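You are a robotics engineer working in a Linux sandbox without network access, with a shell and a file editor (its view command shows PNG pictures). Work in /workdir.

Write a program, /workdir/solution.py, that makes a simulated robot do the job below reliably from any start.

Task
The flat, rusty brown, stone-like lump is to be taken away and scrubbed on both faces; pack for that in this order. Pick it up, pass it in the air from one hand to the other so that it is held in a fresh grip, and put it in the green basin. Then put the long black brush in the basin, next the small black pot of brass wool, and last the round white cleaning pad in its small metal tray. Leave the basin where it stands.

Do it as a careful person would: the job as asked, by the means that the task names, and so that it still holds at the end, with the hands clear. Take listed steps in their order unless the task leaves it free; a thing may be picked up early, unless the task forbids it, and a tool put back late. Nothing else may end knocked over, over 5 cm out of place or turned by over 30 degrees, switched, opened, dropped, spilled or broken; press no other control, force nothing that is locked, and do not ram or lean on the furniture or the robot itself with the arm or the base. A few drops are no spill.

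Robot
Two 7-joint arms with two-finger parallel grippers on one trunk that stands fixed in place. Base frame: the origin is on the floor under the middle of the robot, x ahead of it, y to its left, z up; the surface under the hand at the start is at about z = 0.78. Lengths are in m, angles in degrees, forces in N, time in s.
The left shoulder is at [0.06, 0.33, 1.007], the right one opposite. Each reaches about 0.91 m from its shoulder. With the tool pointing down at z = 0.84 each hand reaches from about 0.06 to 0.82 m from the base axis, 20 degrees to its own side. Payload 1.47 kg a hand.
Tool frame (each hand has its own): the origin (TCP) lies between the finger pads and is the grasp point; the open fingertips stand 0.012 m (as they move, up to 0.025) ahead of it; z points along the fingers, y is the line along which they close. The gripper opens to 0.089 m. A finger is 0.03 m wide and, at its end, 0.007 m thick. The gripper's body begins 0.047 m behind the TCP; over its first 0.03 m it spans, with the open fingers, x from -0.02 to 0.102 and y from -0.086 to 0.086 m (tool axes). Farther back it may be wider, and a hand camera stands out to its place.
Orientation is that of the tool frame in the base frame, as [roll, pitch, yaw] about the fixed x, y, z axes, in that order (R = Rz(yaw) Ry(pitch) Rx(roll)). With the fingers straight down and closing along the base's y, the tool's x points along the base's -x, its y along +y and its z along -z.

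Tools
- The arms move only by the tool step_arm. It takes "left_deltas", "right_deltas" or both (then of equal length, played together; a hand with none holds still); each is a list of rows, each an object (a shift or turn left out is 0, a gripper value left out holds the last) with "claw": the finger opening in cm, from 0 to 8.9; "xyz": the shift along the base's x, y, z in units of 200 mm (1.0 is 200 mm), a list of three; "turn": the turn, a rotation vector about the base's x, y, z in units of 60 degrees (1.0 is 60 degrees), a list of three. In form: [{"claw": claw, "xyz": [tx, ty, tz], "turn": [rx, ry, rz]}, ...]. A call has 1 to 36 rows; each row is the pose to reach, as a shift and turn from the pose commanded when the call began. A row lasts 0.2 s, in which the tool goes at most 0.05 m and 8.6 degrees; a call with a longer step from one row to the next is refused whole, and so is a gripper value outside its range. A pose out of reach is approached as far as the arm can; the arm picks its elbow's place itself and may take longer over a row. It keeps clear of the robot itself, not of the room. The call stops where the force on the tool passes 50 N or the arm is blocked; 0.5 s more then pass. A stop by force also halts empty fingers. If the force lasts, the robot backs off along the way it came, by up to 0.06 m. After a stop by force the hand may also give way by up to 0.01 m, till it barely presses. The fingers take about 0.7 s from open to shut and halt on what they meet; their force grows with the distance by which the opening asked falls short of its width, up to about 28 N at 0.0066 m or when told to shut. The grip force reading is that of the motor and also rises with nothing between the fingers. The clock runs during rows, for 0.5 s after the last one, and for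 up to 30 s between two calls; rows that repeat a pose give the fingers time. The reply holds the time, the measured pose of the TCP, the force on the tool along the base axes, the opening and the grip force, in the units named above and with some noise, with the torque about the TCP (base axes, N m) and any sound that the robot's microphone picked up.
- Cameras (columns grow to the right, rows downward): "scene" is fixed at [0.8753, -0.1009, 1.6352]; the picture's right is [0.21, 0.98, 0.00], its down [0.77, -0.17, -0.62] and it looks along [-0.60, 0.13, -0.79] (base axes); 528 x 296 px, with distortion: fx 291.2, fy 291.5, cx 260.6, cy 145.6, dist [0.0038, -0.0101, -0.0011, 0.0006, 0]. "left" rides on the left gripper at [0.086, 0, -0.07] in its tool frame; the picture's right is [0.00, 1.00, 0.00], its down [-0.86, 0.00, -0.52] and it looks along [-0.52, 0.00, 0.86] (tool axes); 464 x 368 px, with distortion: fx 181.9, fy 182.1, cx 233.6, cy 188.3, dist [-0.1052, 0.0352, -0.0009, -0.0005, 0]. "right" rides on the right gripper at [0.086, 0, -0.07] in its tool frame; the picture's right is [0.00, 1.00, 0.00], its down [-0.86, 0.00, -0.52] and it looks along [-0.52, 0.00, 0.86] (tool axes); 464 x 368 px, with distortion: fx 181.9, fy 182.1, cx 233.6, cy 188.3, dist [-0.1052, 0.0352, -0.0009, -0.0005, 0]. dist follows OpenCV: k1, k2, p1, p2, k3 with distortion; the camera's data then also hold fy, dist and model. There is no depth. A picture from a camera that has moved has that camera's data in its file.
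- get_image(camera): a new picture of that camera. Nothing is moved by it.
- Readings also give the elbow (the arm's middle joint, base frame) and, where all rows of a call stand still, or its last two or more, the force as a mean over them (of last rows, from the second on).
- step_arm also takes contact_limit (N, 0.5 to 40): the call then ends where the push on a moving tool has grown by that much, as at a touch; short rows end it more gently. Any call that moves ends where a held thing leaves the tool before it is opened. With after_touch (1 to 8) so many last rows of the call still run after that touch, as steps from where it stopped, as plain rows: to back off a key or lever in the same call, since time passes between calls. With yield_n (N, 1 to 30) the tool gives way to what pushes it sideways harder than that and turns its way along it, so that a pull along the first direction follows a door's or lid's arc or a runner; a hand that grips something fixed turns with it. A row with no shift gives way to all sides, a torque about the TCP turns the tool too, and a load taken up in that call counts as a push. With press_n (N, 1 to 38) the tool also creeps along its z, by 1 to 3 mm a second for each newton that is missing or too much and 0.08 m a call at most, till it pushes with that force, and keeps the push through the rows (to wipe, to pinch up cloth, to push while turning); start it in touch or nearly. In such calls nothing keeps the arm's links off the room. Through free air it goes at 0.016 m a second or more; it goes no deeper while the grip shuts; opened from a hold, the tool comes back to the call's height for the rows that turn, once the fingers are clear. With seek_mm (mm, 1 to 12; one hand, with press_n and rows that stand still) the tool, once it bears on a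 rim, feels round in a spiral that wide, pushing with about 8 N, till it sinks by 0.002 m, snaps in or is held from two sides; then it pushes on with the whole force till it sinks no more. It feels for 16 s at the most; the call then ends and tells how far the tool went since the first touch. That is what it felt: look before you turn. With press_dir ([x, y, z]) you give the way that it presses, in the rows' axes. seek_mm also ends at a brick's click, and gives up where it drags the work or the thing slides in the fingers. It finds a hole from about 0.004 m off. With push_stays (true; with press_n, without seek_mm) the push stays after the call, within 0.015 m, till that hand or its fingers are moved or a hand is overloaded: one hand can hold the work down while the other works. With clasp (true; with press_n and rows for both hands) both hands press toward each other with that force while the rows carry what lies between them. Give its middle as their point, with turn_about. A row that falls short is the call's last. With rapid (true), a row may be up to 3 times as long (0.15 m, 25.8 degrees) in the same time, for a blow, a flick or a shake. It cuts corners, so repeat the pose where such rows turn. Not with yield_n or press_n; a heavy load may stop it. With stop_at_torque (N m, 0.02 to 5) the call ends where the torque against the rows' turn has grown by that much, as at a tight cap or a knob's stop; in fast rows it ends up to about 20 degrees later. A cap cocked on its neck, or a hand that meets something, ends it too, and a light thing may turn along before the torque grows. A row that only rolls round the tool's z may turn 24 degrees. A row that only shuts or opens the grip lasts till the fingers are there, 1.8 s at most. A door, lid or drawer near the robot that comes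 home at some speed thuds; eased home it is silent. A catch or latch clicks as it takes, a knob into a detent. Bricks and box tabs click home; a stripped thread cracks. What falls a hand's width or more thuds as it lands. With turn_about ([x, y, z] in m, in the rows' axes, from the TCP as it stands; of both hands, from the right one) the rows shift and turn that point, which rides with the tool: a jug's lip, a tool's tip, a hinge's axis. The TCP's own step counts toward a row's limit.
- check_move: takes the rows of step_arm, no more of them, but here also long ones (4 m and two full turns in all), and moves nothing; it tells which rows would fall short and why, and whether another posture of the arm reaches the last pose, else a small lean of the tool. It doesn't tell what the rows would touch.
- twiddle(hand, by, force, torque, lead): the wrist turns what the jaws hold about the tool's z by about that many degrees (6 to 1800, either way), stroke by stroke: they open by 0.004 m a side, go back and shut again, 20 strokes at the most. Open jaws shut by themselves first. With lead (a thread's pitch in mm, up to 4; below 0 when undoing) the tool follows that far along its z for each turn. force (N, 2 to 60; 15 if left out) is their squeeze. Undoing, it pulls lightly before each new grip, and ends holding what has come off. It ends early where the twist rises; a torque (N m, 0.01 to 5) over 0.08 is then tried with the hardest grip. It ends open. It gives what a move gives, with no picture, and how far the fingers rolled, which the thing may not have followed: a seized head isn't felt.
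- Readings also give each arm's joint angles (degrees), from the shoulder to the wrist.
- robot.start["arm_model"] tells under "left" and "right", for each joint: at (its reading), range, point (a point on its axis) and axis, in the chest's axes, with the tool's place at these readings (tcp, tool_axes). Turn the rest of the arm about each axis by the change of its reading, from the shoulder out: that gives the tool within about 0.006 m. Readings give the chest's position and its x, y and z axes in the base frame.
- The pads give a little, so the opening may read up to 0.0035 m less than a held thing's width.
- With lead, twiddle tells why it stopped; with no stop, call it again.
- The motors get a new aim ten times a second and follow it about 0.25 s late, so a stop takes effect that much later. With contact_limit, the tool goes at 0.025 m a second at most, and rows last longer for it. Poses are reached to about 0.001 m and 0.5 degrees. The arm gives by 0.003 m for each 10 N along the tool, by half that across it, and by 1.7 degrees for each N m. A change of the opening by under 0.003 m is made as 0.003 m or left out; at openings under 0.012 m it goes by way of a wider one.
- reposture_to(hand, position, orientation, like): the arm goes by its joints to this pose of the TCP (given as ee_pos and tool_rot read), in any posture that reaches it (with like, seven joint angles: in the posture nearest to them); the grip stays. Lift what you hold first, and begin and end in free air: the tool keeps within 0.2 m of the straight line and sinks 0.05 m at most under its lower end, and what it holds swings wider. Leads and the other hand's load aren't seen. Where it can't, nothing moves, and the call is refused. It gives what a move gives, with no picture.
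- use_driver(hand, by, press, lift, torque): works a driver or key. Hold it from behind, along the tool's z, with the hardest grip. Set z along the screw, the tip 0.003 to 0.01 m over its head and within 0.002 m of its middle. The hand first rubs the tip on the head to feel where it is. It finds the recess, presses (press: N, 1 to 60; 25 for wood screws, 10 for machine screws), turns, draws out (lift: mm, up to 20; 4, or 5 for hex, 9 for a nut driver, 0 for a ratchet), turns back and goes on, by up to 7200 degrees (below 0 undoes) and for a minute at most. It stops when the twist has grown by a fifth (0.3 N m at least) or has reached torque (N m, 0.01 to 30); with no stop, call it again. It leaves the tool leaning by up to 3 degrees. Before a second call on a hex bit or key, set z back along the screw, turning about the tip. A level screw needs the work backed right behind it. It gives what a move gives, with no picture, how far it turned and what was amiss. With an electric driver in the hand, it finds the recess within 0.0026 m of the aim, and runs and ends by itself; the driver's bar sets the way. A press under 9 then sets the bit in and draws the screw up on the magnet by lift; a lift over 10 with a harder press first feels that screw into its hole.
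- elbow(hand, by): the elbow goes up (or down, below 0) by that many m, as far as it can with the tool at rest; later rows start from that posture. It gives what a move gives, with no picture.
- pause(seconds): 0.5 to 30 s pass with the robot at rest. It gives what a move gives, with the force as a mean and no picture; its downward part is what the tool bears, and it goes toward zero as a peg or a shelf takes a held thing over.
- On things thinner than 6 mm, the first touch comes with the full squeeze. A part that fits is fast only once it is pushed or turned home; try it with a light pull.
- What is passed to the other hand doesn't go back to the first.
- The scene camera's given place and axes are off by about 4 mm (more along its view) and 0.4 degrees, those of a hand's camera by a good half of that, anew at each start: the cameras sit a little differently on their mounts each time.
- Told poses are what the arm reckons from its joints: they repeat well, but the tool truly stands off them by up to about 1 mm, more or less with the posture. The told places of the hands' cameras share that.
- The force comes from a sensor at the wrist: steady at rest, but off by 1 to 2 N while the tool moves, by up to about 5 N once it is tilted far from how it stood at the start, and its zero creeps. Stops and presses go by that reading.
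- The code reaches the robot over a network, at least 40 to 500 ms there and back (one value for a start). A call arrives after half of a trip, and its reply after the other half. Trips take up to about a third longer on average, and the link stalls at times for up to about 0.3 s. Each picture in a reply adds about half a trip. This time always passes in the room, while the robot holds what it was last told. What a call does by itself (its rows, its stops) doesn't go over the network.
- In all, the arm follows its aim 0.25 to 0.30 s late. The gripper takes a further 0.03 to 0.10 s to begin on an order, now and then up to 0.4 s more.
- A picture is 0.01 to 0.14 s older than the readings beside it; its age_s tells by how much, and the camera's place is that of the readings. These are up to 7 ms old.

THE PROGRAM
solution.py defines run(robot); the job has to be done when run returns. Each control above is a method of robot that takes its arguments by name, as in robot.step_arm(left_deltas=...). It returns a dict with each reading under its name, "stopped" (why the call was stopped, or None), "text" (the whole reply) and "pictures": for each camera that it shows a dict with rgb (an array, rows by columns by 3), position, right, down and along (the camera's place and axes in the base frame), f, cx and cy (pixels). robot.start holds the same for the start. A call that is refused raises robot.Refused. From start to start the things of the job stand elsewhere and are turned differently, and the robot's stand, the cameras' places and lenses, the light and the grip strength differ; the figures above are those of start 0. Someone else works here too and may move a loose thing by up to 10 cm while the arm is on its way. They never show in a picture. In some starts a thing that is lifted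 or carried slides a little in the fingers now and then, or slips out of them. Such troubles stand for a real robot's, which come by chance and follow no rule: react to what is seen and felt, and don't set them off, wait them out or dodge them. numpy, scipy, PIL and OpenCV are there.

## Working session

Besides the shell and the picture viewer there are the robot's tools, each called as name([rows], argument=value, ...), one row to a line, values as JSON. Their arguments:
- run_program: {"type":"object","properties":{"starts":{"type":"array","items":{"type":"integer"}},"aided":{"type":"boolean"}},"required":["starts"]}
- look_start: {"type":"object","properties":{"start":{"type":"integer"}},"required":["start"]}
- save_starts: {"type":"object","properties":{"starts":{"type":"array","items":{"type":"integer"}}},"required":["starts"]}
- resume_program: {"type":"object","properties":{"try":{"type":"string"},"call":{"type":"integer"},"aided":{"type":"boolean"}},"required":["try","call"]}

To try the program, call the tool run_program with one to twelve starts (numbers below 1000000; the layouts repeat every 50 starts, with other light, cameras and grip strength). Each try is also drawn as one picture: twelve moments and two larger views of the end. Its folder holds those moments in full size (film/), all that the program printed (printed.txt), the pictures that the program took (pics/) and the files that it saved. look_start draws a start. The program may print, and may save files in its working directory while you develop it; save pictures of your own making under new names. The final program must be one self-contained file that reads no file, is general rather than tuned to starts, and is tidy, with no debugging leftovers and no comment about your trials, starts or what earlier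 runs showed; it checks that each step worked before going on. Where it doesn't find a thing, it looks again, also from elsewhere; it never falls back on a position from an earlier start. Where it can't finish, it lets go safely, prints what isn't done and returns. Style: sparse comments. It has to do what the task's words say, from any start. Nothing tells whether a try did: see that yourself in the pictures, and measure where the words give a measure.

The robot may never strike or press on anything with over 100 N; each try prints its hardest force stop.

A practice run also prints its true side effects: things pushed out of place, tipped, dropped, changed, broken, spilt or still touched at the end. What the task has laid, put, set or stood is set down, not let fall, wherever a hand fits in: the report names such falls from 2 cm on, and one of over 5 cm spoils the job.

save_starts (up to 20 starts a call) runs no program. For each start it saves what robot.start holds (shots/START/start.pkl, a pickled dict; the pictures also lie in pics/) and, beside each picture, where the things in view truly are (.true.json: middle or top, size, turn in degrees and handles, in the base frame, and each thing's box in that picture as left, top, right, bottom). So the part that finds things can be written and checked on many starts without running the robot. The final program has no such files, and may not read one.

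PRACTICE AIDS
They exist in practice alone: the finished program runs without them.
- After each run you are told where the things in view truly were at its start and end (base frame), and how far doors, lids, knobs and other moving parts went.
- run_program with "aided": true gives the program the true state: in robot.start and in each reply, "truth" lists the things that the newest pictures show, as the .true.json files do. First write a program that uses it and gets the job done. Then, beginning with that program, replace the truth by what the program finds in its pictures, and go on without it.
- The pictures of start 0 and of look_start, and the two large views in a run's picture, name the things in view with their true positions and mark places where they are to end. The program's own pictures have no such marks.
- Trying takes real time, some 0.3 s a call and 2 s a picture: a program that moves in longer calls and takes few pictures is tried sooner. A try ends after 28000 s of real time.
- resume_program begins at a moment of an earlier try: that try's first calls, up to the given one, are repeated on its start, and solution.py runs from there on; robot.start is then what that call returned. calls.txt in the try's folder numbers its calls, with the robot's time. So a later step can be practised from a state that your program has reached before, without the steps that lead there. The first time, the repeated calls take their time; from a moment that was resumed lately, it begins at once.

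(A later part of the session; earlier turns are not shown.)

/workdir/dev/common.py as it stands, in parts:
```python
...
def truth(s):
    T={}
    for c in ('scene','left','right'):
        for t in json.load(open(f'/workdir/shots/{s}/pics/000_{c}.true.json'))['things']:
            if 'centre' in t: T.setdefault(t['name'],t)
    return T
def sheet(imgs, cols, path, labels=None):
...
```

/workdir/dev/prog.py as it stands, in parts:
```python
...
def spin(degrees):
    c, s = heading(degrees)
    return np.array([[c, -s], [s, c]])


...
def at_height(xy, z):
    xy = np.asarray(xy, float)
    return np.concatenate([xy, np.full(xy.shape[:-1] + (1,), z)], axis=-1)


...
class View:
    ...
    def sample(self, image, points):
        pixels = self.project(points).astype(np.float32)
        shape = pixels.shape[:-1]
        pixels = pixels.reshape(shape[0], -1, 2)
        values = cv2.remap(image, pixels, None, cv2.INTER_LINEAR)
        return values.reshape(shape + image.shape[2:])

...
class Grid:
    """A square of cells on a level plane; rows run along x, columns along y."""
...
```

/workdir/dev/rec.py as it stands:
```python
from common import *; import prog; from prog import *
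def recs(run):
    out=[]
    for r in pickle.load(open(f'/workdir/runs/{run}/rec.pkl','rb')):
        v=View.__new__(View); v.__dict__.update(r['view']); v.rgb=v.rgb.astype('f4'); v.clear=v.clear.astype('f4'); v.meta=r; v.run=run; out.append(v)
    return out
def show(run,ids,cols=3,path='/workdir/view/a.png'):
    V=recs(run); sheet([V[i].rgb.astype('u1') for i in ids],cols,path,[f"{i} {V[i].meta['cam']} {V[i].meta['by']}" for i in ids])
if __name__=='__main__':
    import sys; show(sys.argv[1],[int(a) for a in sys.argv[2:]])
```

View /workdir/runs/016_start3/film.png

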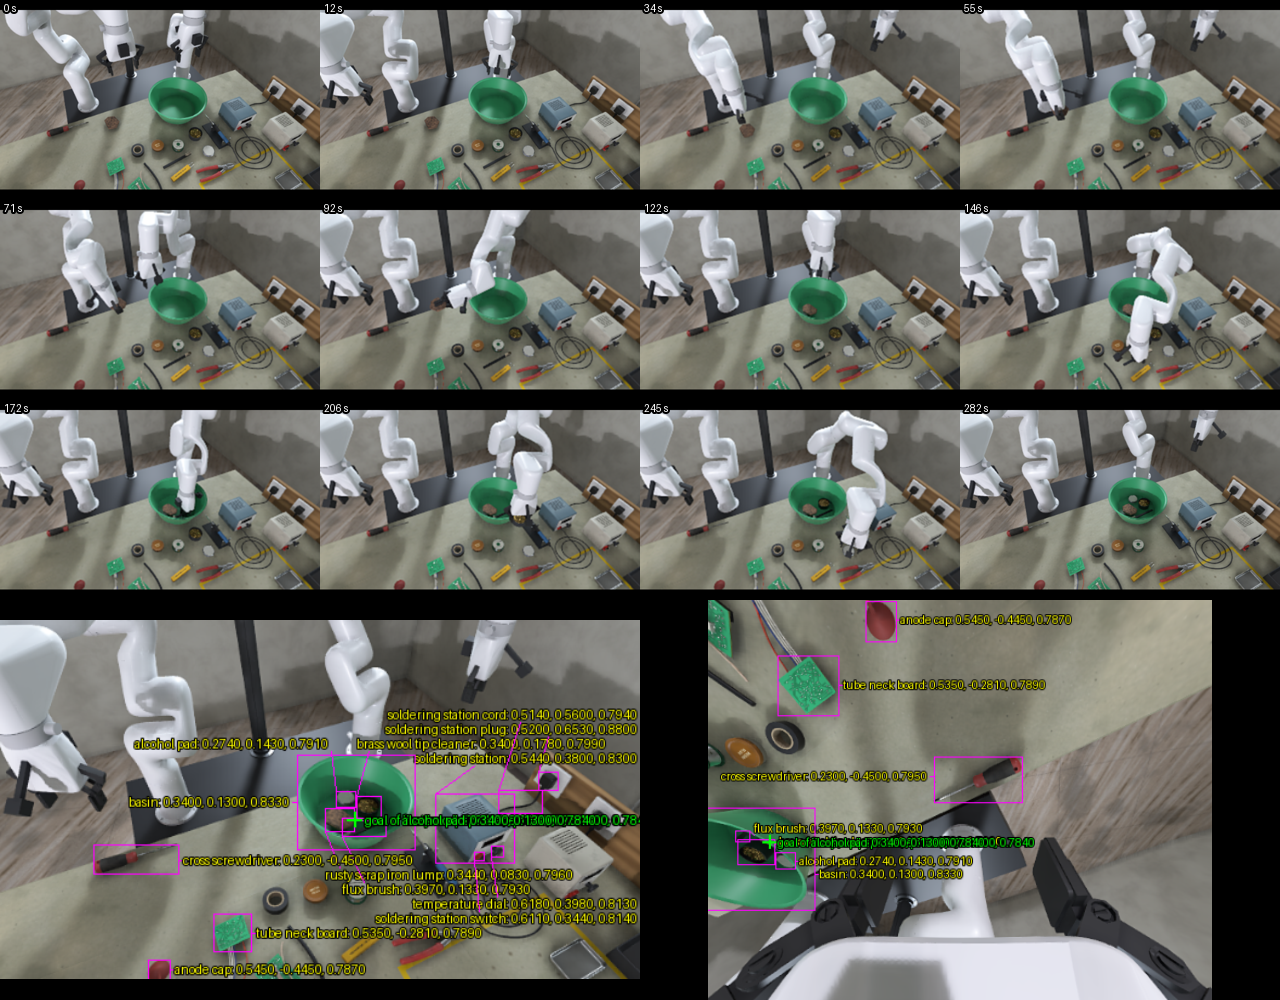

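run_program(starts=[0,4,9,19,21,22,27,44], aided=true)

```text
start 0: the program ran to its end; ended at 369 s after 142 calls; force stops 0; side effects: none; picture: runs/017_start0/film.png
truly, at the start (base frame, m): rusty scrap iron lump middle [0.31, -0.211, 0.792], turned -61.0 degrees; basin top [0.34, 0.13, 0.784], turned 90.0 degrees; flux brush middle [0.62, -0.015, 0.789], turned 94.0 degrees; brass wool tip cleaner middle [0.54, 0.13, 0.795], turned 90.0 degrees; alcohol pad middle [0.616, 0.123, 0.787], turned 86.0 degrees; basin middle [0.34, 0.13, 0.833], turned 90.0 degrees; soldering iron middle [0.573, 0.23, 0.825], turned -180.0 degrees; soldering station middle [0.544, 0.38, 0.83], turned 90.0 degrees; insulating tape middle [0.5, -0.165, 0.789], turned 90.0 degrees; lid middle [0.52, -0.07, 0.798], turned 90.0 degrees; soldering iron stand middle [0.58, 0.23, 0.807], turned 90.0 degrees; rosin tin middle [0.52, -0.07, 0.79], turned 90.0 degrees; soldering station switch middle [0.611, 0.344, 0.814], turned to -12.0 degrees (shut -12.0, open 12.0); tube neck board middle [0.535, -0.281, 0.789], turned 90.0 degrees; solder reel middle [0.566, 0.028, 0.794], turned 70.0 degrees; temperature dial middle [0.618, 0.398, 0.813], turned to 0.0 degrees (shut 0.0, open 270.0)
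truly, at the end (base frame, m): rusty scrap iron lump middle [0.345, 0.082, 0.796], turned -146.0 degrees; basin top [0.34, 0.13, 0.784], turned 90.0 degrees; flux brush middle [0.392, 0.148, 0.793], turned 105.0 degrees; brass wool tip cleaner middle [0.334, 0.179, 0.799], turned 109.0 degrees; alcohol pad middle [0.269, 0.139, 0.791], turned 110.0 degrees; cross screwdriver middle [0.23, -0.45, 0.795], turned 90.0 degrees; soldering station plug middle [0.52, 0.653, 0.88], turned 0.0 degrees; soldering station middle [0.544, 0.38, 0.83], turned 90.0 degrees; soldering station cord middle [0.514, 0.56, 0.794]; anode cap middle [0.545, -0.445, 0.787], turned 90.0 degrees; degaussing lead middle [0.599, -0.556, 0.8]; temperature dial middle [0.618, 0.398, 0.813], turned to 0.0 degrees (shut 0.0, open 270.0); tube screw middle [0.571, -0.682, 0.837], turned 99.0 degrees; tube neck board middle [0.535, -0.281, 0.789], turned 90.0 degrees; soldering station switch middle [0.611, 0.344, 0.814], turned to -12.0 degrees (shut -12.0, open 12.0); basin middle [0.34, 0.13, 0.833], turned 90.0 degrees
truly, parts that move: soldering station switch turns from -12 (shut) to 12 (open) degrees: -12 at the start, -12 to -12 on the way, -12 at the end; temperature dial turns from 0 (shut) to 270 (open) degrees: 0 at the start, 0 to 0 on the way, 0 at the end; lighter lever slides from 0 (shut) to 3 (open) mm: -0 at the start, -0 to -0 on the way, -0 at the end
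the rusty lump slipped from the right hand; fetching it again
All four things are in the basin.
cpu 12 s pics 30 calls 142

start 4: the program ran to its end; ended at 360 s after 147 calls; force stops 0; side effects: none; picture: runs/017_start4/film.png
truly, at the start (base frame, m): rusty scrap iron lump middle [0.367, -0.123, 0.792], turned -6.0 degrees; basin top [0.34, 0.13, 0.784], turned 90.0 degrees; flux brush middle [0.836, 0.128, 0.789], turned 64.0 degrees; brass wool tip cleaner middle [0.54, 0.13, 0.795], turned 90.0 degrees; alcohol pad middle [0.66, 0.107, 0.787], turned -145.0 degrees; lid middle [0.52, -0.07, 0.798], turned 90.0 degrees; insulating tape middle [0.5, -0.165, 0.789], turned 90.0 degrees; basin middle [0.34, 0.13, 0.833], turned 90.0 degrees; solder reel middle [0.566, 0.028, 0.794], turned 70.0 degrees; tube neck board middle [0.535, -0.281, 0.789], turned 90.0 degrees
truly, at the end (base frame, m): rusty scrap iron lump middle [0.341, 0.082, 0.796], turned -139.0 degrees; basin top [0.34, 0.13, 0.784], turned 90.0 degrees; flux brush middle [0.392, 0.136, 0.793], turned -86.0 degrees; brass wool tip cleaner middle [0.336, 0.18, 0.799], turned 54.0 degrees; alcohol pad middle [0.271, 0.142, 0.791], turned -122.0 degrees; cross screwdriver middle [0.23, -0.45, 0.795], turned 90.0 degrees; soldering station plug middle [0.52, 0.653, 0.88], turned 0.0 degrees; soldering station middle [0.544, 0.38, 0.83], turned 90.0 degrees; soldering station cord middle [0.514, 0.56, 0.794]; anode cap middle [0.545, -0.445, 0.787], turned 90.0 degrees; temperature dial middle [0.618, 0.398, 0.813], turned to 0.0 degrees (shut 0.0, open 270.0); tube neck board middle [0.535, -0.281, 0.789], turned 90.0 degrees; soldering station switch middle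 [0.611, 0.344, 0.814], turned to -12.0 degrees (shut -12.0, open 12.0); basin middle [0.34, 0.13, 0.833], turned 90.0 degrees
truly, parts that move: temperature dial turns from 0 (shut) to 270 (open) degrees: 0 at the start, 0 to 0 on the way, 0 at the end; soldering station switch turns from -12 (shut) to 12 (open) degrees: -12 at the start, -12 to -12 on the way, -12 at the end; lighter lever slides from 0 (shut) to 3 (open) mm: -0 at the start, -0 to -0 on the way, -0 at the end
All four things are in the basin.
cpu 11 s pics 28 calls 147

start 9: the program ran to its end; ended at 400 s after 153 calls; force stops 0; side effects: none; picture: runs/017_start9/film.png
truly, at the start (base frame, m): rusty scrap iron lump middle [0.245, -0.182, 0.792], turned -9.0 degrees; basin top [0.34, 0.08, 0.784], turned 90.0 degrees; flux brush middle [0.629, -0.038, 0.789], turned 91.0 degrees; brass wool tip cleaner middle [0.643, 0.089, 0.795], turned 179.0 degrees; alcohol pad middle [0.831, 0.081, 0.787], turned 19.0 degrees; basin middle [0.34, 0.08, 0.833], turned 90.0 degrees; soldering station middle [0.544, 0.33, 0.83], turned 90.0 degrees; soldering iron middle [0.573, 0.18, 0.825], turned -180.0 degrees; lid middle [0.52, -0.12, 0.798], turned 90.0 degrees; insulating tape middle [0.5, -0.215, 0.789], turned 90.0 degrees; rosin tin middle [0.52, -0.12, 0.79], turned 90.0 degrees; soldering iron stand middle [0.58, 0.18, 0.807], turned 90.0 degrees; soldering station switch middle [0.611, 0.294, 0.814], turned to -12.0 degrees (shut -12.0, open 12.0)
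truly, at the end (base frame, m): rusty scrap iron lump middle [0.345, 0.032, 0.796], turned -141.0 degrees; basin top [0.34, 0.08, 0.784], turned 90.0 degrees; flux brush middle [0.394, 0.095, 0.793], turned 108.0 degrees; brass wool tip cleaner middle [0.332, 0.123, 0.799], turned -144.0 degrees; alcohol pad middle [0.273, 0.082, 0.791], turned 44.0 degrees; soldering station plug middle [0.52, 0.603, 0.88], turned 0.0 degrees; cross screwdriver middle [0.23, -0.5, 0.795], turned 90.0 degrees; soldering station cord middle [0.514, 0.51, 0.794]; soldering station middle [0.544, 0.33, 0.83], turned 90.0 degrees; anode cap middle [0.545, -0.495, 0.787], turned 90.0 degrees; tube neck board middle [0.535, -0.331, 0.789], turned 90.0 degrees; temperature dial middle [0.618, 0.348, 0.813], turned to 0.0 degrees (shut 0.0, open 270.0); bench power supply plug middle [0.68, 0.603, 0.88], turned 0.0 degrees; insulating tape middle [0.5, -0.215, 0.789], turned 90.0 degrees; soldering station switch middle [0.611, 0.294, 0.814], turned to -12.0 degrees (shut -12.0, open 12.0)
truly, parts that move: soldering station switch turns from -12 (shut) to 12 (open) degrees: -12 at the start, -12 to -12 on the way, -12 at the end; temperature dial turns from 0 (shut) to 270 (open) degrees: 0 at the start, 0 to 0 on the way, 0 at the end; lighter lever slides from 0 (shut) to 3 (open) mm: -0 at the start, -0 to -0 on the way, -0 at the end
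All four things are in the basin.
cpu 12 s pics 31 calls 153

start 19: the program ran to its end; ended at 334 s after 142 calls; force stops 0; side effects: none; picture: runs/017_start19/film.png
truly, at the start (base frame, m): rusty scrap iron lump middle [0.287, -0.169, 0.792], turned -171.0 degrees; basin top [0.39, 0.18, 0.784], turned 90.0 degrees; flux brush middle [0.67, 0.035, 0.789], turned 94.0 degrees; brass wool tip cleaner middle [0.621, 0.189, 0.795], turned -106.0 degrees; alcohol pad middle [0.913, 0.188, 0.787], turned 13.0 degrees; basin middle [0.39, 0.18, 0.833], turned 90.0 degrees; insulating tape middle [0.55, -0.115, 0.789], turned 90.0 degrees; lid middle [0.57, -0.02, 0.798], turned 90.0 degrees; rosin tin middle [0.57, -0.02, 0.79], turned 90.0 degrees; tube neck board middle [0.585, -0.231, 0.789], turned 90.0 degrees
truly, at the end (base frame, m): rusty scrap iron lump middle [0.39, 0.13, 0.796], turned 33.0 degrees; basin top [0.39, 0.18, 0.784], turned 90.0 degrees; flux brush middle [0.444, 0.183, 0.793], turned -84.0 degrees; brass wool tip cleaner middle [0.391, 0.227, 0.799], turned -180.0 degrees; alcohol pad middle [0.322, 0.192, 0.791], turned -35.0 degrees; cross screwdriver middle [0.28, -0.4, 0.795], turned 90.0 degrees; soldering station middle [0.594, 0.43, 0.83], turned 90.0 degrees; soldering station plug middle [0.57, 0.703, 0.88], turned 0.0 degrees; basin middle [0.39, 0.18, 0.833], turned 90.0 degrees; soldering station cord middle [0.564, 0.61, 0.794]; anode cap middle [0.595, -0.395, 0.787], turned 90.0 degrees
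truly, parts that move: temperature dial turns from 0 (shut) to 270 (open) degrees: 0 at the start, 0 to 0 on the way, 0 at the end; lighter lever slides from 0 (shut) to 3 (open) mm: -0 at the start, -0 to -0 on the way, -0 at the end; soldering station switch turns from -12 (shut) to 12 (open) degrees: -12 at the start, -12 to -12 on the way, -12 at the end
All four things are in the basin.
cpu 11 s pics 28 calls 142

start 21: the program ran to its end; ended at 250 s after 118 calls; force stops 0; side effects: none; picture: runs/017_start21/film.png
truly, at the start (base frame, m): rusty scrap iron lump middle [0.245, -0.288, 0.792], turned 86.0 degrees; basin top [0.34, 0.13, 0.784], turned 90.0 degrees; flux brush middle [0.62, -0.015, 0.789], turned 94.0 degrees; brass wool tip cleaner middle [0.54, 0.13, 0.795], turned 90.0 degrees; alcohol pad middle [0.625, 0.14, 0.787], turned 90.0 degrees; basin middle [0.34, 0.13, 0.833], turned 90.0 degrees; soldering iron middle [0.573, 0.23, 0.825], turned -180.0 degrees; solder reel middle [0.566, 0.028, 0.794], turned 70.0 degrees; soldering iron stand middle [0.58, 0.23, 0.807], turned 90.0 degrees; lid middle [0.52, -0.07, 0.798], turned 90.0 degrees; insulating tape middle [0.5, -0.165, 0.789], turned 90.0 degrees; soldering station middle [0.544, 0.38, 0.83], turned 90.0 degrees; rosin tin middle [0.52, -0.07, 0.79], turned 90.0 degrees; tube neck board middle [0.535, -0.281, 0.789], turned 90.0 degrees; soldering station switch middle [0.611, 0.344, 0.814], turned to -12.0 degrees (shut -12.0, open 12.0)
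truly, at the end (base frame, m): rusty scrap iron lump middle [0.344, 0.074, 0.796], turned 31.0 degrees; basin top [0.34, 0.13, 0.784], turned 90.0 degrees; flux brush middle [0.392, 0.144, 0.793], turned 105.0 degrees; brass wool tip cleaner middle [0.336, 0.174, 0.799], turned 114.0 degrees; alcohol pad middle [0.27, 0.134, 0.791], turned 144.0 degrees; cross screwdriver middle [0.23, -0.45, 0.795], turned 90.0 degrees; soldering station plug middle [0.52, 0.653, 0.88], turned 0.0 degrees; soldering station middle [0.544, 0.38, 0.83], turned 90.0 degrees; soldering station cord middle [0.514, 0.56, 0.794]; anode cap middle [0.545, -0.445, 0.787], turned 90.0 degrees; tube neck board middle [0.535, -0.281, 0.789], turned 90.0 degrees; temperature dial middle [0.618, 0.398, 0.813], turned to 0.0 degrees (shut 0.0, open 270.0); soldering station switch middle [0.611, 0.344, 0.814], turned to -12.0 degrees (shut -12.0, open 12.0); basin middle [0.34, 0.13, 0.833], turned 90.0 degrees
truly, parts that move: soldering station switch turns from -12 (shut) to 12 (open) degrees: -12 at the start, -12 to -12 on the way, -12 at the end; temperature dial turns from 0 (shut) to 270 (open) degrees: 0 at the start, 0 to 0 on the way, 0 at the end; lighter lever slides from 0 (shut) to 3 (open) mm: -0 at the start, -0 to -0 on the way, -0 at the end
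All four things are in the basin.
cpu 10 s pics 24 calls 118

start 22: the program ran to its end; ended at 344 s after 142 calls; force stops 0; side effects: none; picture: runs/017_start22/film.png
truly, at the start (base frame, m): rusty scrap iron lump middle [0.323, -0.056, 0.792], turned -126.0 degrees; basin top [0.34, 0.18, 0.784], turned 90.0 degrees; flux brush middle [0.62, 0.035, 0.789], turned 94.0 degrees; brass wool tip cleaner middle [0.622, 0.184, 0.795], turned 37.0 degrees; alcohol pad middle [0.827, 0.182, 0.787], turned 123.0 degrees; basin middle [0.34, 0.18, 0.833], turned 90.0 degrees; insulating tape middle [0.5, -0.115, 0.789], turned 90.0 degrees; lid middle [0.52, -0.02, 0.798], turned 90.0 degrees; rosin tin middle [0.52, -0.02, 0.79], turned 90.0 degrees; tube neck board middle [0.535, -0.231, 0.789], turned 90.0 degrees; soldering iron middle [0.573, 0.28, 0.825], turned -180.0 degrees; solder reel middle [0.566, 0.077, 0.794], turned 70.0 degrees
truly, at the end (base frame, m): rusty scrap iron lump middle [0.344, 0.131, 0.796], turned -141.0 degrees; basin top [0.34, 0.18, 0.784], turned 90.0 degrees; flux brush middle [0.392, 0.191, 0.793], turned -78.0 degrees; brass wool tip cleaner middle [0.338, 0.225, 0.799], turned 69.0 degrees; alcohol pad middle [0.272, 0.194, 0.791], turned 131.0 degrees; cross screwdriver middle [0.23, -0.4, 0.795], turned 90.0 degrees; soldering station middle [0.544, 0.43, 0.83], turned 90.0 degrees; soldering station plug middle [0.52, 0.703, 0.88], turned 0.0 degrees; soldering station cord middle [0.514, 0.61, 0.794]; anode cap middle [0.545, -0.395, 0.787], turned 90.0 degrees; basin middle [0.34, 0.18, 0.833], turned 90.0 degrees; temperature dial middle [0.619, 0.448, 0.813], turned to 0.0 degrees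 (shut 0.0, open 270.0); soldering station switch middle [0.611, 0.394, 0.814], turned to -12.0 degrees (shut -12.0, open 12.0); soldering iron middle [0.573, 0.28, 0.825], turned -180.0 degrees; tube neck board middle [0.535, -0.231, 0.789], turned 90.0 degrees
truly, parts that move: temperature dial turns from 0 (shut) to 270 (open) degrees: 0 at the start, 0 to 0 on the way, 0 at the end; soldering station switch turns from -12 (shut) to 12 (open) degrees: -12 at the start, -12 to -12 on the way, -12 at the end; lighter lever slides from 0 (shut) to 3 (open) mm: -0 at the start, -0 to -0 on the way, -0 at the end
All four things are in the basin.
cpu 12 s pics 28 calls 142

start 27: the program ran to its end; ended at 292 s after 135 calls; force stops 0; side effects: none; picture: runs/017_start27/film.png
truly, at the start (base frame, m): rusty scrap iron lump middle [0.343, -0.152, 0.792], turned 4.0 degrees; basin top [0.39, 0.13, 0.784], turned 90.0 degrees; flux brush middle [0.67, -0.015, 0.789], turned 94.0 degrees; brass wool tip cleaner middle [0.485, -0.085, 0.795], turned -85.0 degrees; alcohol pad middle [0.653, 0.129, 0.787], turned -142.0 degrees; basin middle [0.39, 0.13, 0.833], turned 90.0 degrees; lid middle [0.57, -0.07, 0.798], turned 90.0 degrees; insulating tape middle [0.55, -0.165, 0.789], turned 90.0 degrees; tube neck board middle [0.585, -0.281, 0.789], turned 90.0 degrees; solder reel middle [0.616, 0.028, 0.794], turned 70.0 degrees
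truly, at the end (base frame, m): rusty scrap iron lump middle [0.392, 0.076, 0.796], turned -142.0 degrees; basin top [0.39, 0.13, 0.784], turned 90.0 degrees; flux brush middle [0.445, 0.143, 0.793], turned 100.0 degrees; brass wool tip cleaner middle [0.385, 0.183, 0.799], turned -83.0 degrees; alcohol pad middle [0.322, 0.146, 0.791], turned -113.0 degrees; cross screwdriver middle [0.28, -0.45, 0.795], turned 90.0 degrees; soldering station plug middle [0.57, 0.653, 0.88], turned 0.0 degrees; soldering station middle [0.594, 0.38, 0.83], turned 90.0 degrees; soldering station cord middle [0.564, 0.56, 0.794]; basin middle [0.39, 0.13, 0.833], turned 90.0 degrees; tube neck board middle [0.585, -0.281, 0.789], turned 90.0 degrees
truly, parts that move: soldering station switch turns from -12 (shut) to 12 (open) degrees: -12 at the start, -12 to -12 on the way, -12 at the end; temperature dial turns from 0 (shut) to 270 (open) degrees: 0 at the start, 0 to 0 on the way, 0 at the end; lighter lever slides from 0 (shut) to 3 (open) mm: -0 at the start, -0 to -0 on the way, -0 at the end
the rusty lump slipped from the right hand; fetching it again
All four things are in the basin.
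cpu 11 s pics 27 calls 135

start 44: the program ran to its end; ended at 92 s after 35 calls; force stops 0; side effects: iron lump is still touched; picture: runs/017_start44/film.png
truly, at the start (base frame, m): rusty scrap iron lump middle [0.425, -0.091, 0.792], turned 86.0 degrees; basin top [0.39, 0.13, 0.784], turned 90.0 degrees; flux brush middle [0.67, -0.015, 0.789], turned 94.0 degrees; brass wool tip cleaner middle [0.655, 0.139, 0.795], turned 23.0 degrees; alcohol pad middle [0.914, 0.135, 0.787], turned -3.0 degrees; basin middle [0.39, 0.13, 0.833], turned 90.0 degrees; lid middle [0.57, -0.07, 0.798], turned 90.0 degrees; insulating tape middle [0.55, -0.165, 0.789], turned 90.0 degrees; rosin tin middle [0.57, -0.07, 0.79], turned 90.0 degrees; solder reel middle [0.616, 0.027, 0.794], turned 70.0 degrees; tube neck board middle [0.585, -0.281, 0.789], turned 90.0 degrees; soldering station middle [0.594, 0.38, 0.83], turned 90.0 degrees; soldering iron middle [0.623, 0.23, 0.825], turned -180.0 degrees
truly, at the end (base frame, m): rusty scrap iron lump middle [0.37, -0.175, 0.913], turned -17.0 degrees; basin top [0.39, 0.13, 0.784], turned 90.0 degrees; flux brush middle [0.67, -0.015, 0.789], turned 94.0 degrees; brass wool tip cleaner middle [0.655, 0.139, 0.795], turned 23.0 degrees; alcohol pad middle [0.914, 0.135, 0.787], turned -3.0 degrees; insulating tape middle [0.55, -0.165, 0.789], turned 90.0 degrees; lid middle [0.57, -0.07, 0.798], turned 90.0 degrees; tube neck board middle [0.585, -0.281, 0.789], turned 90.0 degrees; rosin tin middle [0.57, -0.07, 0.79], turned 90.0 degrees; cross screwdriver middle [0.28, -0.45, 0.795], turned 90.0 degrees; basin middle [0.39, 0.13, 0.833], turned 90.0 degrees; solder reel middle [0.616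, 0.027, 0.794], turned 70.0 degrees; anode cap middle [0.595, -0.445, 0.787], turned 90.0 degrees; thick cable offcut middle [0.728, -0.142, 0.784]; small circuit board middle [0.737, -0.213, 0.79], turned 111.0 degrees; screen wire middle [0.747, -0.31, 0.81]
Stopped: the left hand could not get to [0.37, -0.16, 1.02]. Not in the basin: rusty lump, black brush, pot of brass wool, cleaning pad.
cpu 3 s pics 8 calls 35
```

```bash
cd /workdir; sed -n '/CLOSE_ON/,$p' runs/017_start44/log.txt | cut -c1-260 | tail -22; echo; sed -n '/squeeze right/,/LAY_IN/p' runs/017_start0/log.txt | cut -c1-240 | head -42
```

```text
  grip ('right', [0.33, -0.066, 0.804], [57.0, 17.0, 17.0])
CLOSE_ON rusty lump
  [18 46s] r [0.269, -0.064, 0.935] [57.0, 17.0, 17.0]  err [0.3, -0.9, 0.3] 0.1 w 0.0888 q [53.0, -44.0, 19.0, 174.0, -78.0, 33.0, 118.0] F [1.0, 0.8, -0.4]  
  [19 52s] r [0.33, -0.066, 0.844] [57.0, 17.0, 17.0] T err [0.6, 0.5, -0.5] 0.2 w 0.0888 q [42.0, -11.0, 18.0, 165.0, -122.0, 41.0, 158.0] F [0.6, 0.7, -0.3] IN [-38.0, -3.0, 38.0] tilt 0 yaw 62 
  pic 7 right close_on call 20
  find rusty lump pic 7 score 0.95 [0.342, -0.058] ang 77 flip False ERR [-1.1, 0.6] yaw -2.2 tilt 0
  [21 55s] r [0.331, -0.065, 0.834] [58.0, 16.0, 15.0]  err [-0.1, 0.9, 0.5] 0.3 w 0.0888 q [42.0, -8.0, 19.0, 164.0, -121.0, 44.0, 158.0] F [0.7, 0.9, -0.1] IN [-31.0, -2.0, 33.0] tilt 0 yaw 63 
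  [22 58s] r [0.331, -0.065, 0.804] [58.0, 16.0, 15.0] T err [-0.2, -0.7, 0.2] 0.3 w 0.0888 q [43.0, 0.0, 19.0, 164.0, -125.0, 50.0, 165.0] F [0.8, 0.7, -0.2] IN [-4.0, -3.0, 18.0] tilt 0 yaw 63 
  [23 60s] r [0.332, -0.07, 0.805] [58.0, 16.0, 16.0]  err [-0.2, 0.9, 0.2] 0.0 w 0.0888 q [42.0, 0.0, 19.0, 164.0, -125.0, 50.0, 165.0] F [0.9, 3.4, -0.4] IN [-4.0, -7.0, 18.0] tilt 0 yaw 63 
  squeeze right 0.0818 21.5 [-1.4, 3.9, 1.8] True
  [26 65s] r [0.332, -0.068, 0.835] [58.0, 16.0, 16.0]  err [0.3, -1.8, -0.8] 0.4 w 0.0779 q [42.0, -9.0, 18.0, 165.0, -122.0, 43.0, 160.0] F [0.4, 0.8, -7.8] IN [-17.0, -3.0, 23.0] tilt 48 yaw 72 
  [27 68s] r [0.332, -0.07, 0.965] [58.0, 16.0, 15.0]  err [-0.4, 0.7, 0.5] 0.4 w 0.0772 q [40.0, -40.0, 13.0, 167.0, -88.0, 25.0, 115.0] F [0.8, 0.8, -8.7] IN [-21.0, -4.0, 21.0] tilt 68 yaw 78 
PASS_OVER rusty lump
  [29 78s] r [0.37, -0.19, 0.95] [-0.0, 15.0, -90.0]  err [0.1, 0.3, 0.1] 0.3 w 0.0742 q [56.0, -36.0, -36.0, 149.0, -8.0, 55.0, 118.0] F [-0.2, 0.4, -9.3] IN [-6.0, -2.0, 36.0] tilt 78 yaw 73 
  [31 84s] l [0.373, -0.135, 1.145] [0.0, 0.0, -0.0]  err [0.2, 0.3, 0.2] 0.4 w 0.0455 q [21.0, 32.0, 61.0, 57.0, -28.0, 104.0, 71.0] F [0.1, 0.3, 0.3]  
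  [32 87s] l [0.373, -0.135, 1.105] [0.0, -15.0, -0.0]  err [0.1, 0.2, -0.7] 0.2 w 0.0455 q [-12.0, 19.0, 77.0, 91.0, -12.0, 71.0, 64.0] F [-0.1, 0.5, 0.3]  
  [33 88s] l [0.374, -0.157, 1.023] [0.0, -15.0, -0.0]  err [-1.0, 12.4, 61.8] 1.1 w 0.0485 q [-12.0, 19.0, 76.0, 94.0, -12.0, 66.0, 64.0] F [-1.3, -1.5, 10.0]  
Stopped: the left hand could not get to [0.37, -0.16, 1.02]. Not in the basin: rusty lump, black brush, pot of brass wool, cleaning pad.
GIVE_UP rusty lump
  [34 90s] r [0.368, -0.189, 0.965] [-0.0, 14.0, -90.0]  err [-0.3, -0.1, -18.8] 0.1 w 0.0742 q [56.0, -35.0, -36.0, 149.0, -8.0, 55.0, 119.0] F [1.6, 2.8, -19.3] IN [-6.0, -1.0, 36.0] tilt 77 yaw 73 
  [35 92s] r [0.368, -0.189, 0.945] [-0.0, 14.0, -90.0]  err [0.0, 0.2, 0.2] 0.1 w 0.0742 q [56.0, -35.0, -36.0, 149.0, -8.0, 55.0, 119.0] F [0.9, 2.5, -18.9] IN [-5.0, -2.0, 35.0] tilt 77 yaw 73 
cpu 3 s pics 8 calls 35

  squeeze right 0.0808 27.4 [-0.5, 2.6, 1.4] True
  [26 63s] r [0.321, -0.139, 0.83] [-0.0, 0.0, -21.0]  err [-0.5, -2.0, -1.2] 0.2 w 0.0 q [-14.0, -22.0, 54.0, 156.0, 27.0, 41.0, 37.0] F [0.0, -0.3, 0.1] IN [-5.0, -1.0, 37.0] tilt 0 yaw -48 stopped in row 6 (right hand): the held thing le
the rusty lump slipped from the right hand; fetching it again
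AFTER_DROP rusty lump
PICK rusty lump
  [29 70s] r [0.321, -0.141, 0.935] [-0.0, -0.0, -21.0]  err [-0.3, -0.1, 0.2] 0.0 w 0.0888 q [-10.0, -36.0, 41.0, 147.0, 25.0, 65.0, 35.0] F [0.1, -0.1, -0.1]  
  [30 75s] r [0.277, -0.172, 0.983] [18.0, 13.0, 36.0]  err [0.4, 0.3, 0.1] 0.1 w 0.0888 q [16.0, -68.0, 17.0, 166.0, 23.0, 60.0, -18.0] F [0.1, -0.1, 0.0]  
  pic 8 right survey call 31
  find rusty lump pic 8 score 0.94 [0.318, -0.138] ang -70 flip False ERR [2.1, -0.1] yaw -1.0 tilt 0
  grip ('right', [0.32, -0.141, 0.799], [0.0, -0.0, -21.0])
  [32 81s] r [0.32, -0.141, 0.935] [0.0, -0.0, -21.0]  err [0.1, -0.1, -0.7] 0.3 w 0.0888 q [-9.0, -36.0, 41.0, 147.0, 26.0, 64.0, 34.0] F [0.0, -0.1, -0.1]  
  pic 9 right look_closely call 33
  find rusty lump pic 9 score 0.96 [0.319, -0.139] ang 290 flip False ERR [2.9, -1.1] yaw -0.7 tilt 0
  grip ('right', [0.321, -0.142, 0.799], [0.0, -0.0, -20.0])
CLOSE_ON rusty lump
  [34 84s] r [0.321, -0.142, 0.935] [0.0, -0.0, -20.0]  err [-0.2, -0.3, 0.6] 0.1 w 0.0888 q [-9.0, -36.0, 41.0, 147.0, 25.0, 64.0, 34.0] F [0.0, 0.0, 0.0]  
  [35 90s] r [0.321, -0.142, 0.839] [0.0, -0.0, -20.0] T err [0.0, 0.7, -0.5] 0.4 w 0.0888 q [-13.0, -24.0, 52.0, 156.0, 28.0, 43.0, 36.0] F [0.1, 0.0, 0.2] IN [-6.0, -1.0, 46.0] tilt 0 yaw -48 
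  pic 10 right close_on call 36
  find rusty lump pic 10 score 0.96 [0.319, -0.139] ang 291 flip False ERR [2.9, -0.9] yaw -0.1 tilt 0
  [37 93s] r [0.321, -0.141, 0.829] [0.0, 0.0, -20.0]  err [-0.1, -0.5, 0.2] 0.3 w 0.0888 q [-14.0, -22.0, 52.0, 156.0, 27.0, 41.0, 35.0] F [0.1, -0.1, 0.0] IN [-6.0, -2.0, 37.0] tilt 0 yaw -50 
  [38 96s] r [0.321, -0.141, 0.799] [0.0, 0.0, -20.0] T err [-0.0, -0.5, 0.4] 0.4 w 0.0888 q [-17.0, -15.0, 57.0, 158.0, 24.0, 32.0, 38.0] F [0.0, 0.0, 0.2] IN [-6.0, -2.0, 7.0] tilt 0 yaw -49 
  [39 98s] r [0.32, -0.146, 0.799] [-0.0, 0.0, -20.0]  err [0.2, 0.9, -0.9] 0.1 w 0.0888 q [-17.0, -15.0, 56.0, 158.0, 25.0, 32.0, 38.0] F [0.0, 0.0, 0.1] IN [-6.0, -5.0, 7.0] tilt 0 yaw -49 
  squeeze right 0.0812 27.4 [1.0, 3.2, 0.8] True
  [42 104s] r [0.321, -0.143, 0.83] [0.0, 1.0, -20.0]  err [-1.2, -2.1, -1.1] 0.6 w 0.0812 q [-13.0, -23.0, 52.0, 157.0, 27.0, 41.0, 35.0] F [-0.1, -0.2, -8.7] IN [-6.0, -1.0, 8.0] tilt 1 yaw -49 
  [43 107s] r [0.32, -0.145, 0.965] [0.0, -0.0, -20.0]  err [-0.1, 0.0, -0.5] 0.1 w 0.0812 q [-10.0, -39.0, 38.0, 144.0, 24.0, 70.0, 33.0] F [-0.2, -0.2, -8.9] IN [-6.0, -1.0, 8.0] tilt 1 yaw -49 
PASS_OVER rusty lump
  [44 112s] r [0.32, -0.19, 0.95] [-0.0, 15.0, -90.0]  err [0.1, 0.4, 0.1] 0.2 w 0.0812 q [-22.0, -48.0, 34.0, 153.0, 42.0, 74.0, 78.0] F [0.1, 0.0, -8.8] IN [-8.0, -1.0, 8.0] tilt 15 yaw -50 
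  [46 119s] l [0.322, -0.014, 1.029] [0.0, 0.0, 0.0]  err [-0.4, -0.1, 0.2] 0.1 w 0.0456 q [-15.0, -20.0, 59.0, 116.0, 18.0, 75.0, 38.0] F [0.0, 0.3, 0.3]  
  [47 123s] l [0.322, -0.014, 0.989] [0.0, -75.0, 0.0]  err [0.3, 0.5, 0.0] 0.3 w 0.0456 q [9.0, -22.0, 19.0, 157.0, 104.0, 66.0, -44.0] F [0.4, -1.1, -0.8]  
  [48 126s] l [0.322, -0.096, 0.967] [0.0, -75.0, 0.0]  err [-0.3, -0.1, -0.9] 0.3 w 0.0456 q [14.0, -8.0, 29.0, 147.0, 117.0, 54.0, -52.0] F [0.5, -1.0, -1.1] IN [-1.0, 0.0, 87.0] tilt 15 yaw -140 
  pic 11 right pass_over call 49
  pic 12 left pass_over call 50
  held: shift [0.6, 0.9, 1.7] turn [-0.1, 0.3, 1.2] agree 0.94 ('ERR', [5.1, -0.2, 0.7], 15, 15)
  [51 130s] l [0.321, -0.101, 0.964] [0.0, -75.0, 0.0]  err [0.3, 0.3, 0.3] 0.4 w 0.0456 q [14.0, -6.0, 29.0, 147.0, 118.0, 54.0, -54.0] F [0.7, -1.0, -1.4] IN [-0.0, 1.0, 82.0] tilt 15 yaw -140 
  [52 134s] l [0.321, -0.169, 0.946] [0.0, -75.0, 0.0] T err [0.0, -1.0, 0.4] 0.3 w 0.0456 q [19.0, 7.0, 33.0, 136.0, 126.0, 45.0, -61.0] F [0.7, -1.1, -1.1] IN [-0.0, 0.0, 11.0] tilt 15 yaw -141 
  squeeze left 0.0236 28.0 [0.5, -1.1, -1.0] True
  [56 141s] r [0.32, -0.205, 1.008] [0.0, 15.0, -90.0]  err [-0.0, -0.4, 0.2] 0.1 w 0.0888 q [-25.0, -50.0, 28.0, 146.0, 36.0, 84.0, 79.0] F [-0.2, 0.2, 0.1] IN [-7.0, -1.0, 71.0] tilt 15 yaw -50 
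  [57 146s] r [0.32, -0.47, 1.1] [0.0, 0.0, -28.0]  err [0.1, 0.2, -0.7] 0.5 w 0.0888 q [-21.0, -35.0, -5.0, 126.0, -3.0, 89.0, 4.0] F [-0.3, 0.2, -0.2]  
LAY_IN_BASIN rusty lump
```

```bash
cd /workdir; sed -n '/squeeze right/,/LAY_IN/p' runs/017_start27/log.txt | cut -c1-240 | head -14; for s in 4 9 19 22; do echo == $s; grep -E "^  (grip|place|squeeze)|^BRING|^PICK" runs/017_start$s/log.txt | sed -n '/black brush/,$p' | cut -c1-160 | uniq | head -40 | grep -B3 -A3 BRING; done
```

```text
  squeeze right 0.0808 21.9 [-3.8, 1.9, 3.6] True
  [18 37s] r [0.35, -0.148, 0.83] [0.0, -0.0, 53.0]  err [0.7, -0.7, -1.0] 0.1 w 0.0 q [6.0, -11.0, 27.0, 154.0, 8.0, 37.0, -27.0] F [-0.2, 0.2, 0.6] IN [-6.0, -0.0, 37.0] tilt 0 yaw -48 stopped in row 6 (right hand): the held thing left th
the rusty lump slipped from the right hand; fetching it again
AFTER_DROP rusty lump
PICK rusty lump
  [21 43s] r [0.351, -0.149, 0.935] [0.0, -0.0, 53.0]  err [-1.0, -0.4, 0.5] 0.0 w 0.0884 q [8.0, -25.0, 23.0, 145.0, 11.0, 59.0, -30.0] F [-0.2, 0.2, 0.0]  
  [22 46s] r [0.305, -0.177, 0.983] [19.0, 12.0, 32.0]  err [0.4, 0.5, -0.4] 0.2 w 0.0884 q [12.0, -61.0, 18.0, 164.0, 22.0, 56.0, -18.0] F [-0.3, 0.3, 0.1]  
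  pic 5 right survey call 23
  find rusty lump pic 5 score 0.92 [0.348, -0.152] ang 4 flip False ERR [0.6, 2.2] yaw -0.7 tilt 0
  grip ('right', [0.351, -0.15, 0.799], [0.0, 0.0, 54.0])
  [24 49s] r [0.351, -0.15, 0.935] [0.0, 0.0, 54.0]  err [0.4, -0.4, 0.5] 0.3 w 0.0884 q [9.0, -24.0, 21.0, 144.0, 10.0, 59.0, -31.0] F [-0.3, 0.1, 0.2]  
  pic 6 right look_closely call 25
  find rusty lump pic 6 score 0.95 [0.348, -0.151] ang 365 flip False ERR [0.8, 2.9] yaw -0.5 tilt 0
  grip ('right', [0.351, -0.15, 0.799], [0.0, 0.0, 54.0])
== 4
PICK black brush
  grip ('right', [0.814, 0.083, 0.807], [26.0, 54.0, 64.0])
  squeeze right 0.0119 27.8 [0.4, 0.1, -0.3] True
BRING_NEARER black brush
  place [0.669, 0.158, 0.806] [28.0, 53.0, 63.0] rel [0.354, 0.072] room 0.005
PICK black brush
  grip ('left', [0.698, 0.198, 0.806], [0.0, 0.0, 57.0])
== 9
  grip ('left', [0.83, 0.082, 0.808], [23.0, -9.0, -20.0])
  grip ('left', [0.8, 0.032, 0.807], [19.0, -7.0, -20.0])
  squeeze left 0.0552 28.3 [1.3, 0.2, 2.2] True
BRING_NEARER cleaning pad
  place [0.691, 0.117, 0.808] [17.0, -11.0, -31.0] rel [0.35, 0.036] room 0.01
PICK cleaning pad
  grip ('left', [0.692, 0.116, 0.803], [0.0, -0.0, -20.0])
== 19
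PICK cleaning pad
  grip ('left', [0.91, 0.189, 0.808], [39.0, -7.0, -10.0])
  squeeze left 0.0547 28.1 [0.1, -0.4, 0.4] True
BRING_NEARER cleaning pad
  place [0.726, 0.209, 0.808] [17.0, -36.0, -64.0] rel [0.338, 0.026] room 0.01
PICK cleaning pad
  grip ('left', [0.728, 0.204, 0.803], [0.0, -0.0, -10.0])
== 22
PICK cleaning pad
  grip ('left', [0.826, 0.182, 0.807], [20.0, -3.0, -10.0])
  squeeze left 0.0553 28.1 [-0.6, 0.6, 0.4] True
BRING_NEARER cleaning pad
  place [0.692, 0.216, 0.807] [18.0, -9.0, -25.0] rel [0.35, 0.033] room 0.01
PICK cleaning pad
  grip ('left', [0.693, 0.216, 0.803], [0.0, -0.0, -20.0])
```

```bash
cd /workdir/dev; cat > v1.py <<'E'
from rec import *
import sys
runs=sys.argv[2:]; thing,by=sys.argv[1].split(':')
I=[];L=[]
for r in runs:
    for v in recs(r):
        if v.meta['thing']==thing and v.meta['by']==by:
            I.append(v.rgb.astype('u1'));L.append(f'{r} {v.id}');break
sheet(I,3,'/workdir/view/a.png',L)
E
python v1.py Brush:survey 016_start3 017_start0 017_start4 017_start9 017_start19 017_start21
```

```text
(no output)
```

View /workdir/view/a.png

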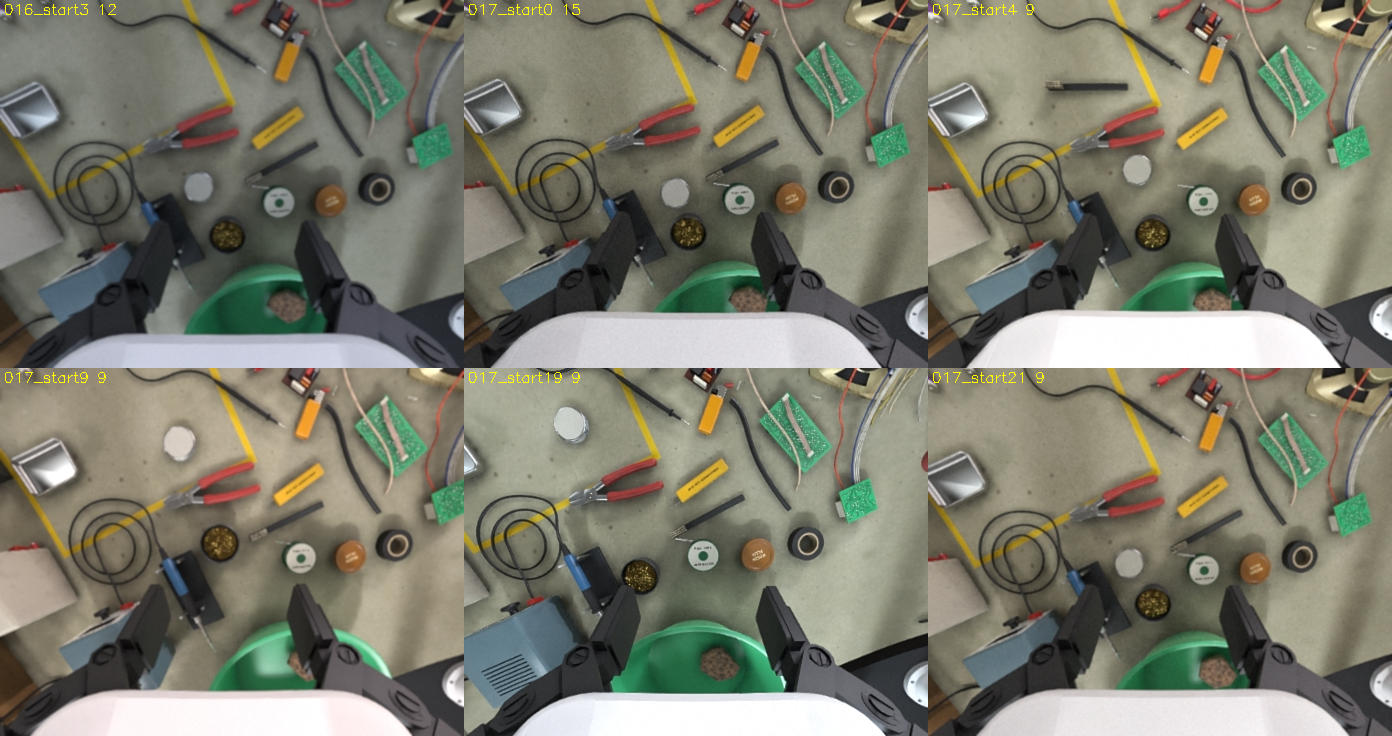

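```bash
cd /workdir/dev; cat > v2.py <<'E'
from rec import *
import sys
N={'Lump': 'rusty scrap iron lump', 'Brush': 'flux brush', 'Pot': 'brass wool tip cleaner', 'Pad': 'alcohol pad'}
runs=['016_start3','017_start4','017_start9','017_start19','017_start27']
I=[]
for thing,z,half in (('Brush',.798,.1),('Pot',.81,.06),('Pad',.793,.06)):
  for by in ('look_closely','close_on'):
    for r in runs:
        for v in recs(r):
            if v.meta['thing']==thing and v.meta['by']==by:
                t=v.truth.get(N[thing]) or v.meta['known'][N[thing]]
                if thing=='Brush':
                    g=Grid([0,0],half,half/130); xy=t['centre'][:2]+g.xy[90:170]@spin(t['yaw']-90).T
                else: xy=Grid(t['centre'],half,half/130).xy[40:220]
                I.append(v.sample(v.rgb,at_height(xy,z)).astype('u1'));break
rows=[np.hstack(I[k:k+5]) for k in range(0,len(I),5)]
cv2.imwrite('/workdir/view/a.png',np.vstack(rows)[:,:,::-1])
print(t)
E
python v2.py
```

```text
{'name': 'alcohol pad', 'centre': [0.653, 0.129, 0.787], 'size': [0.056, 0.055, 0.014], 'yaw': -142.0, 'tilt': 0, 'foot_top_z': [0.78, 0.793]}
```

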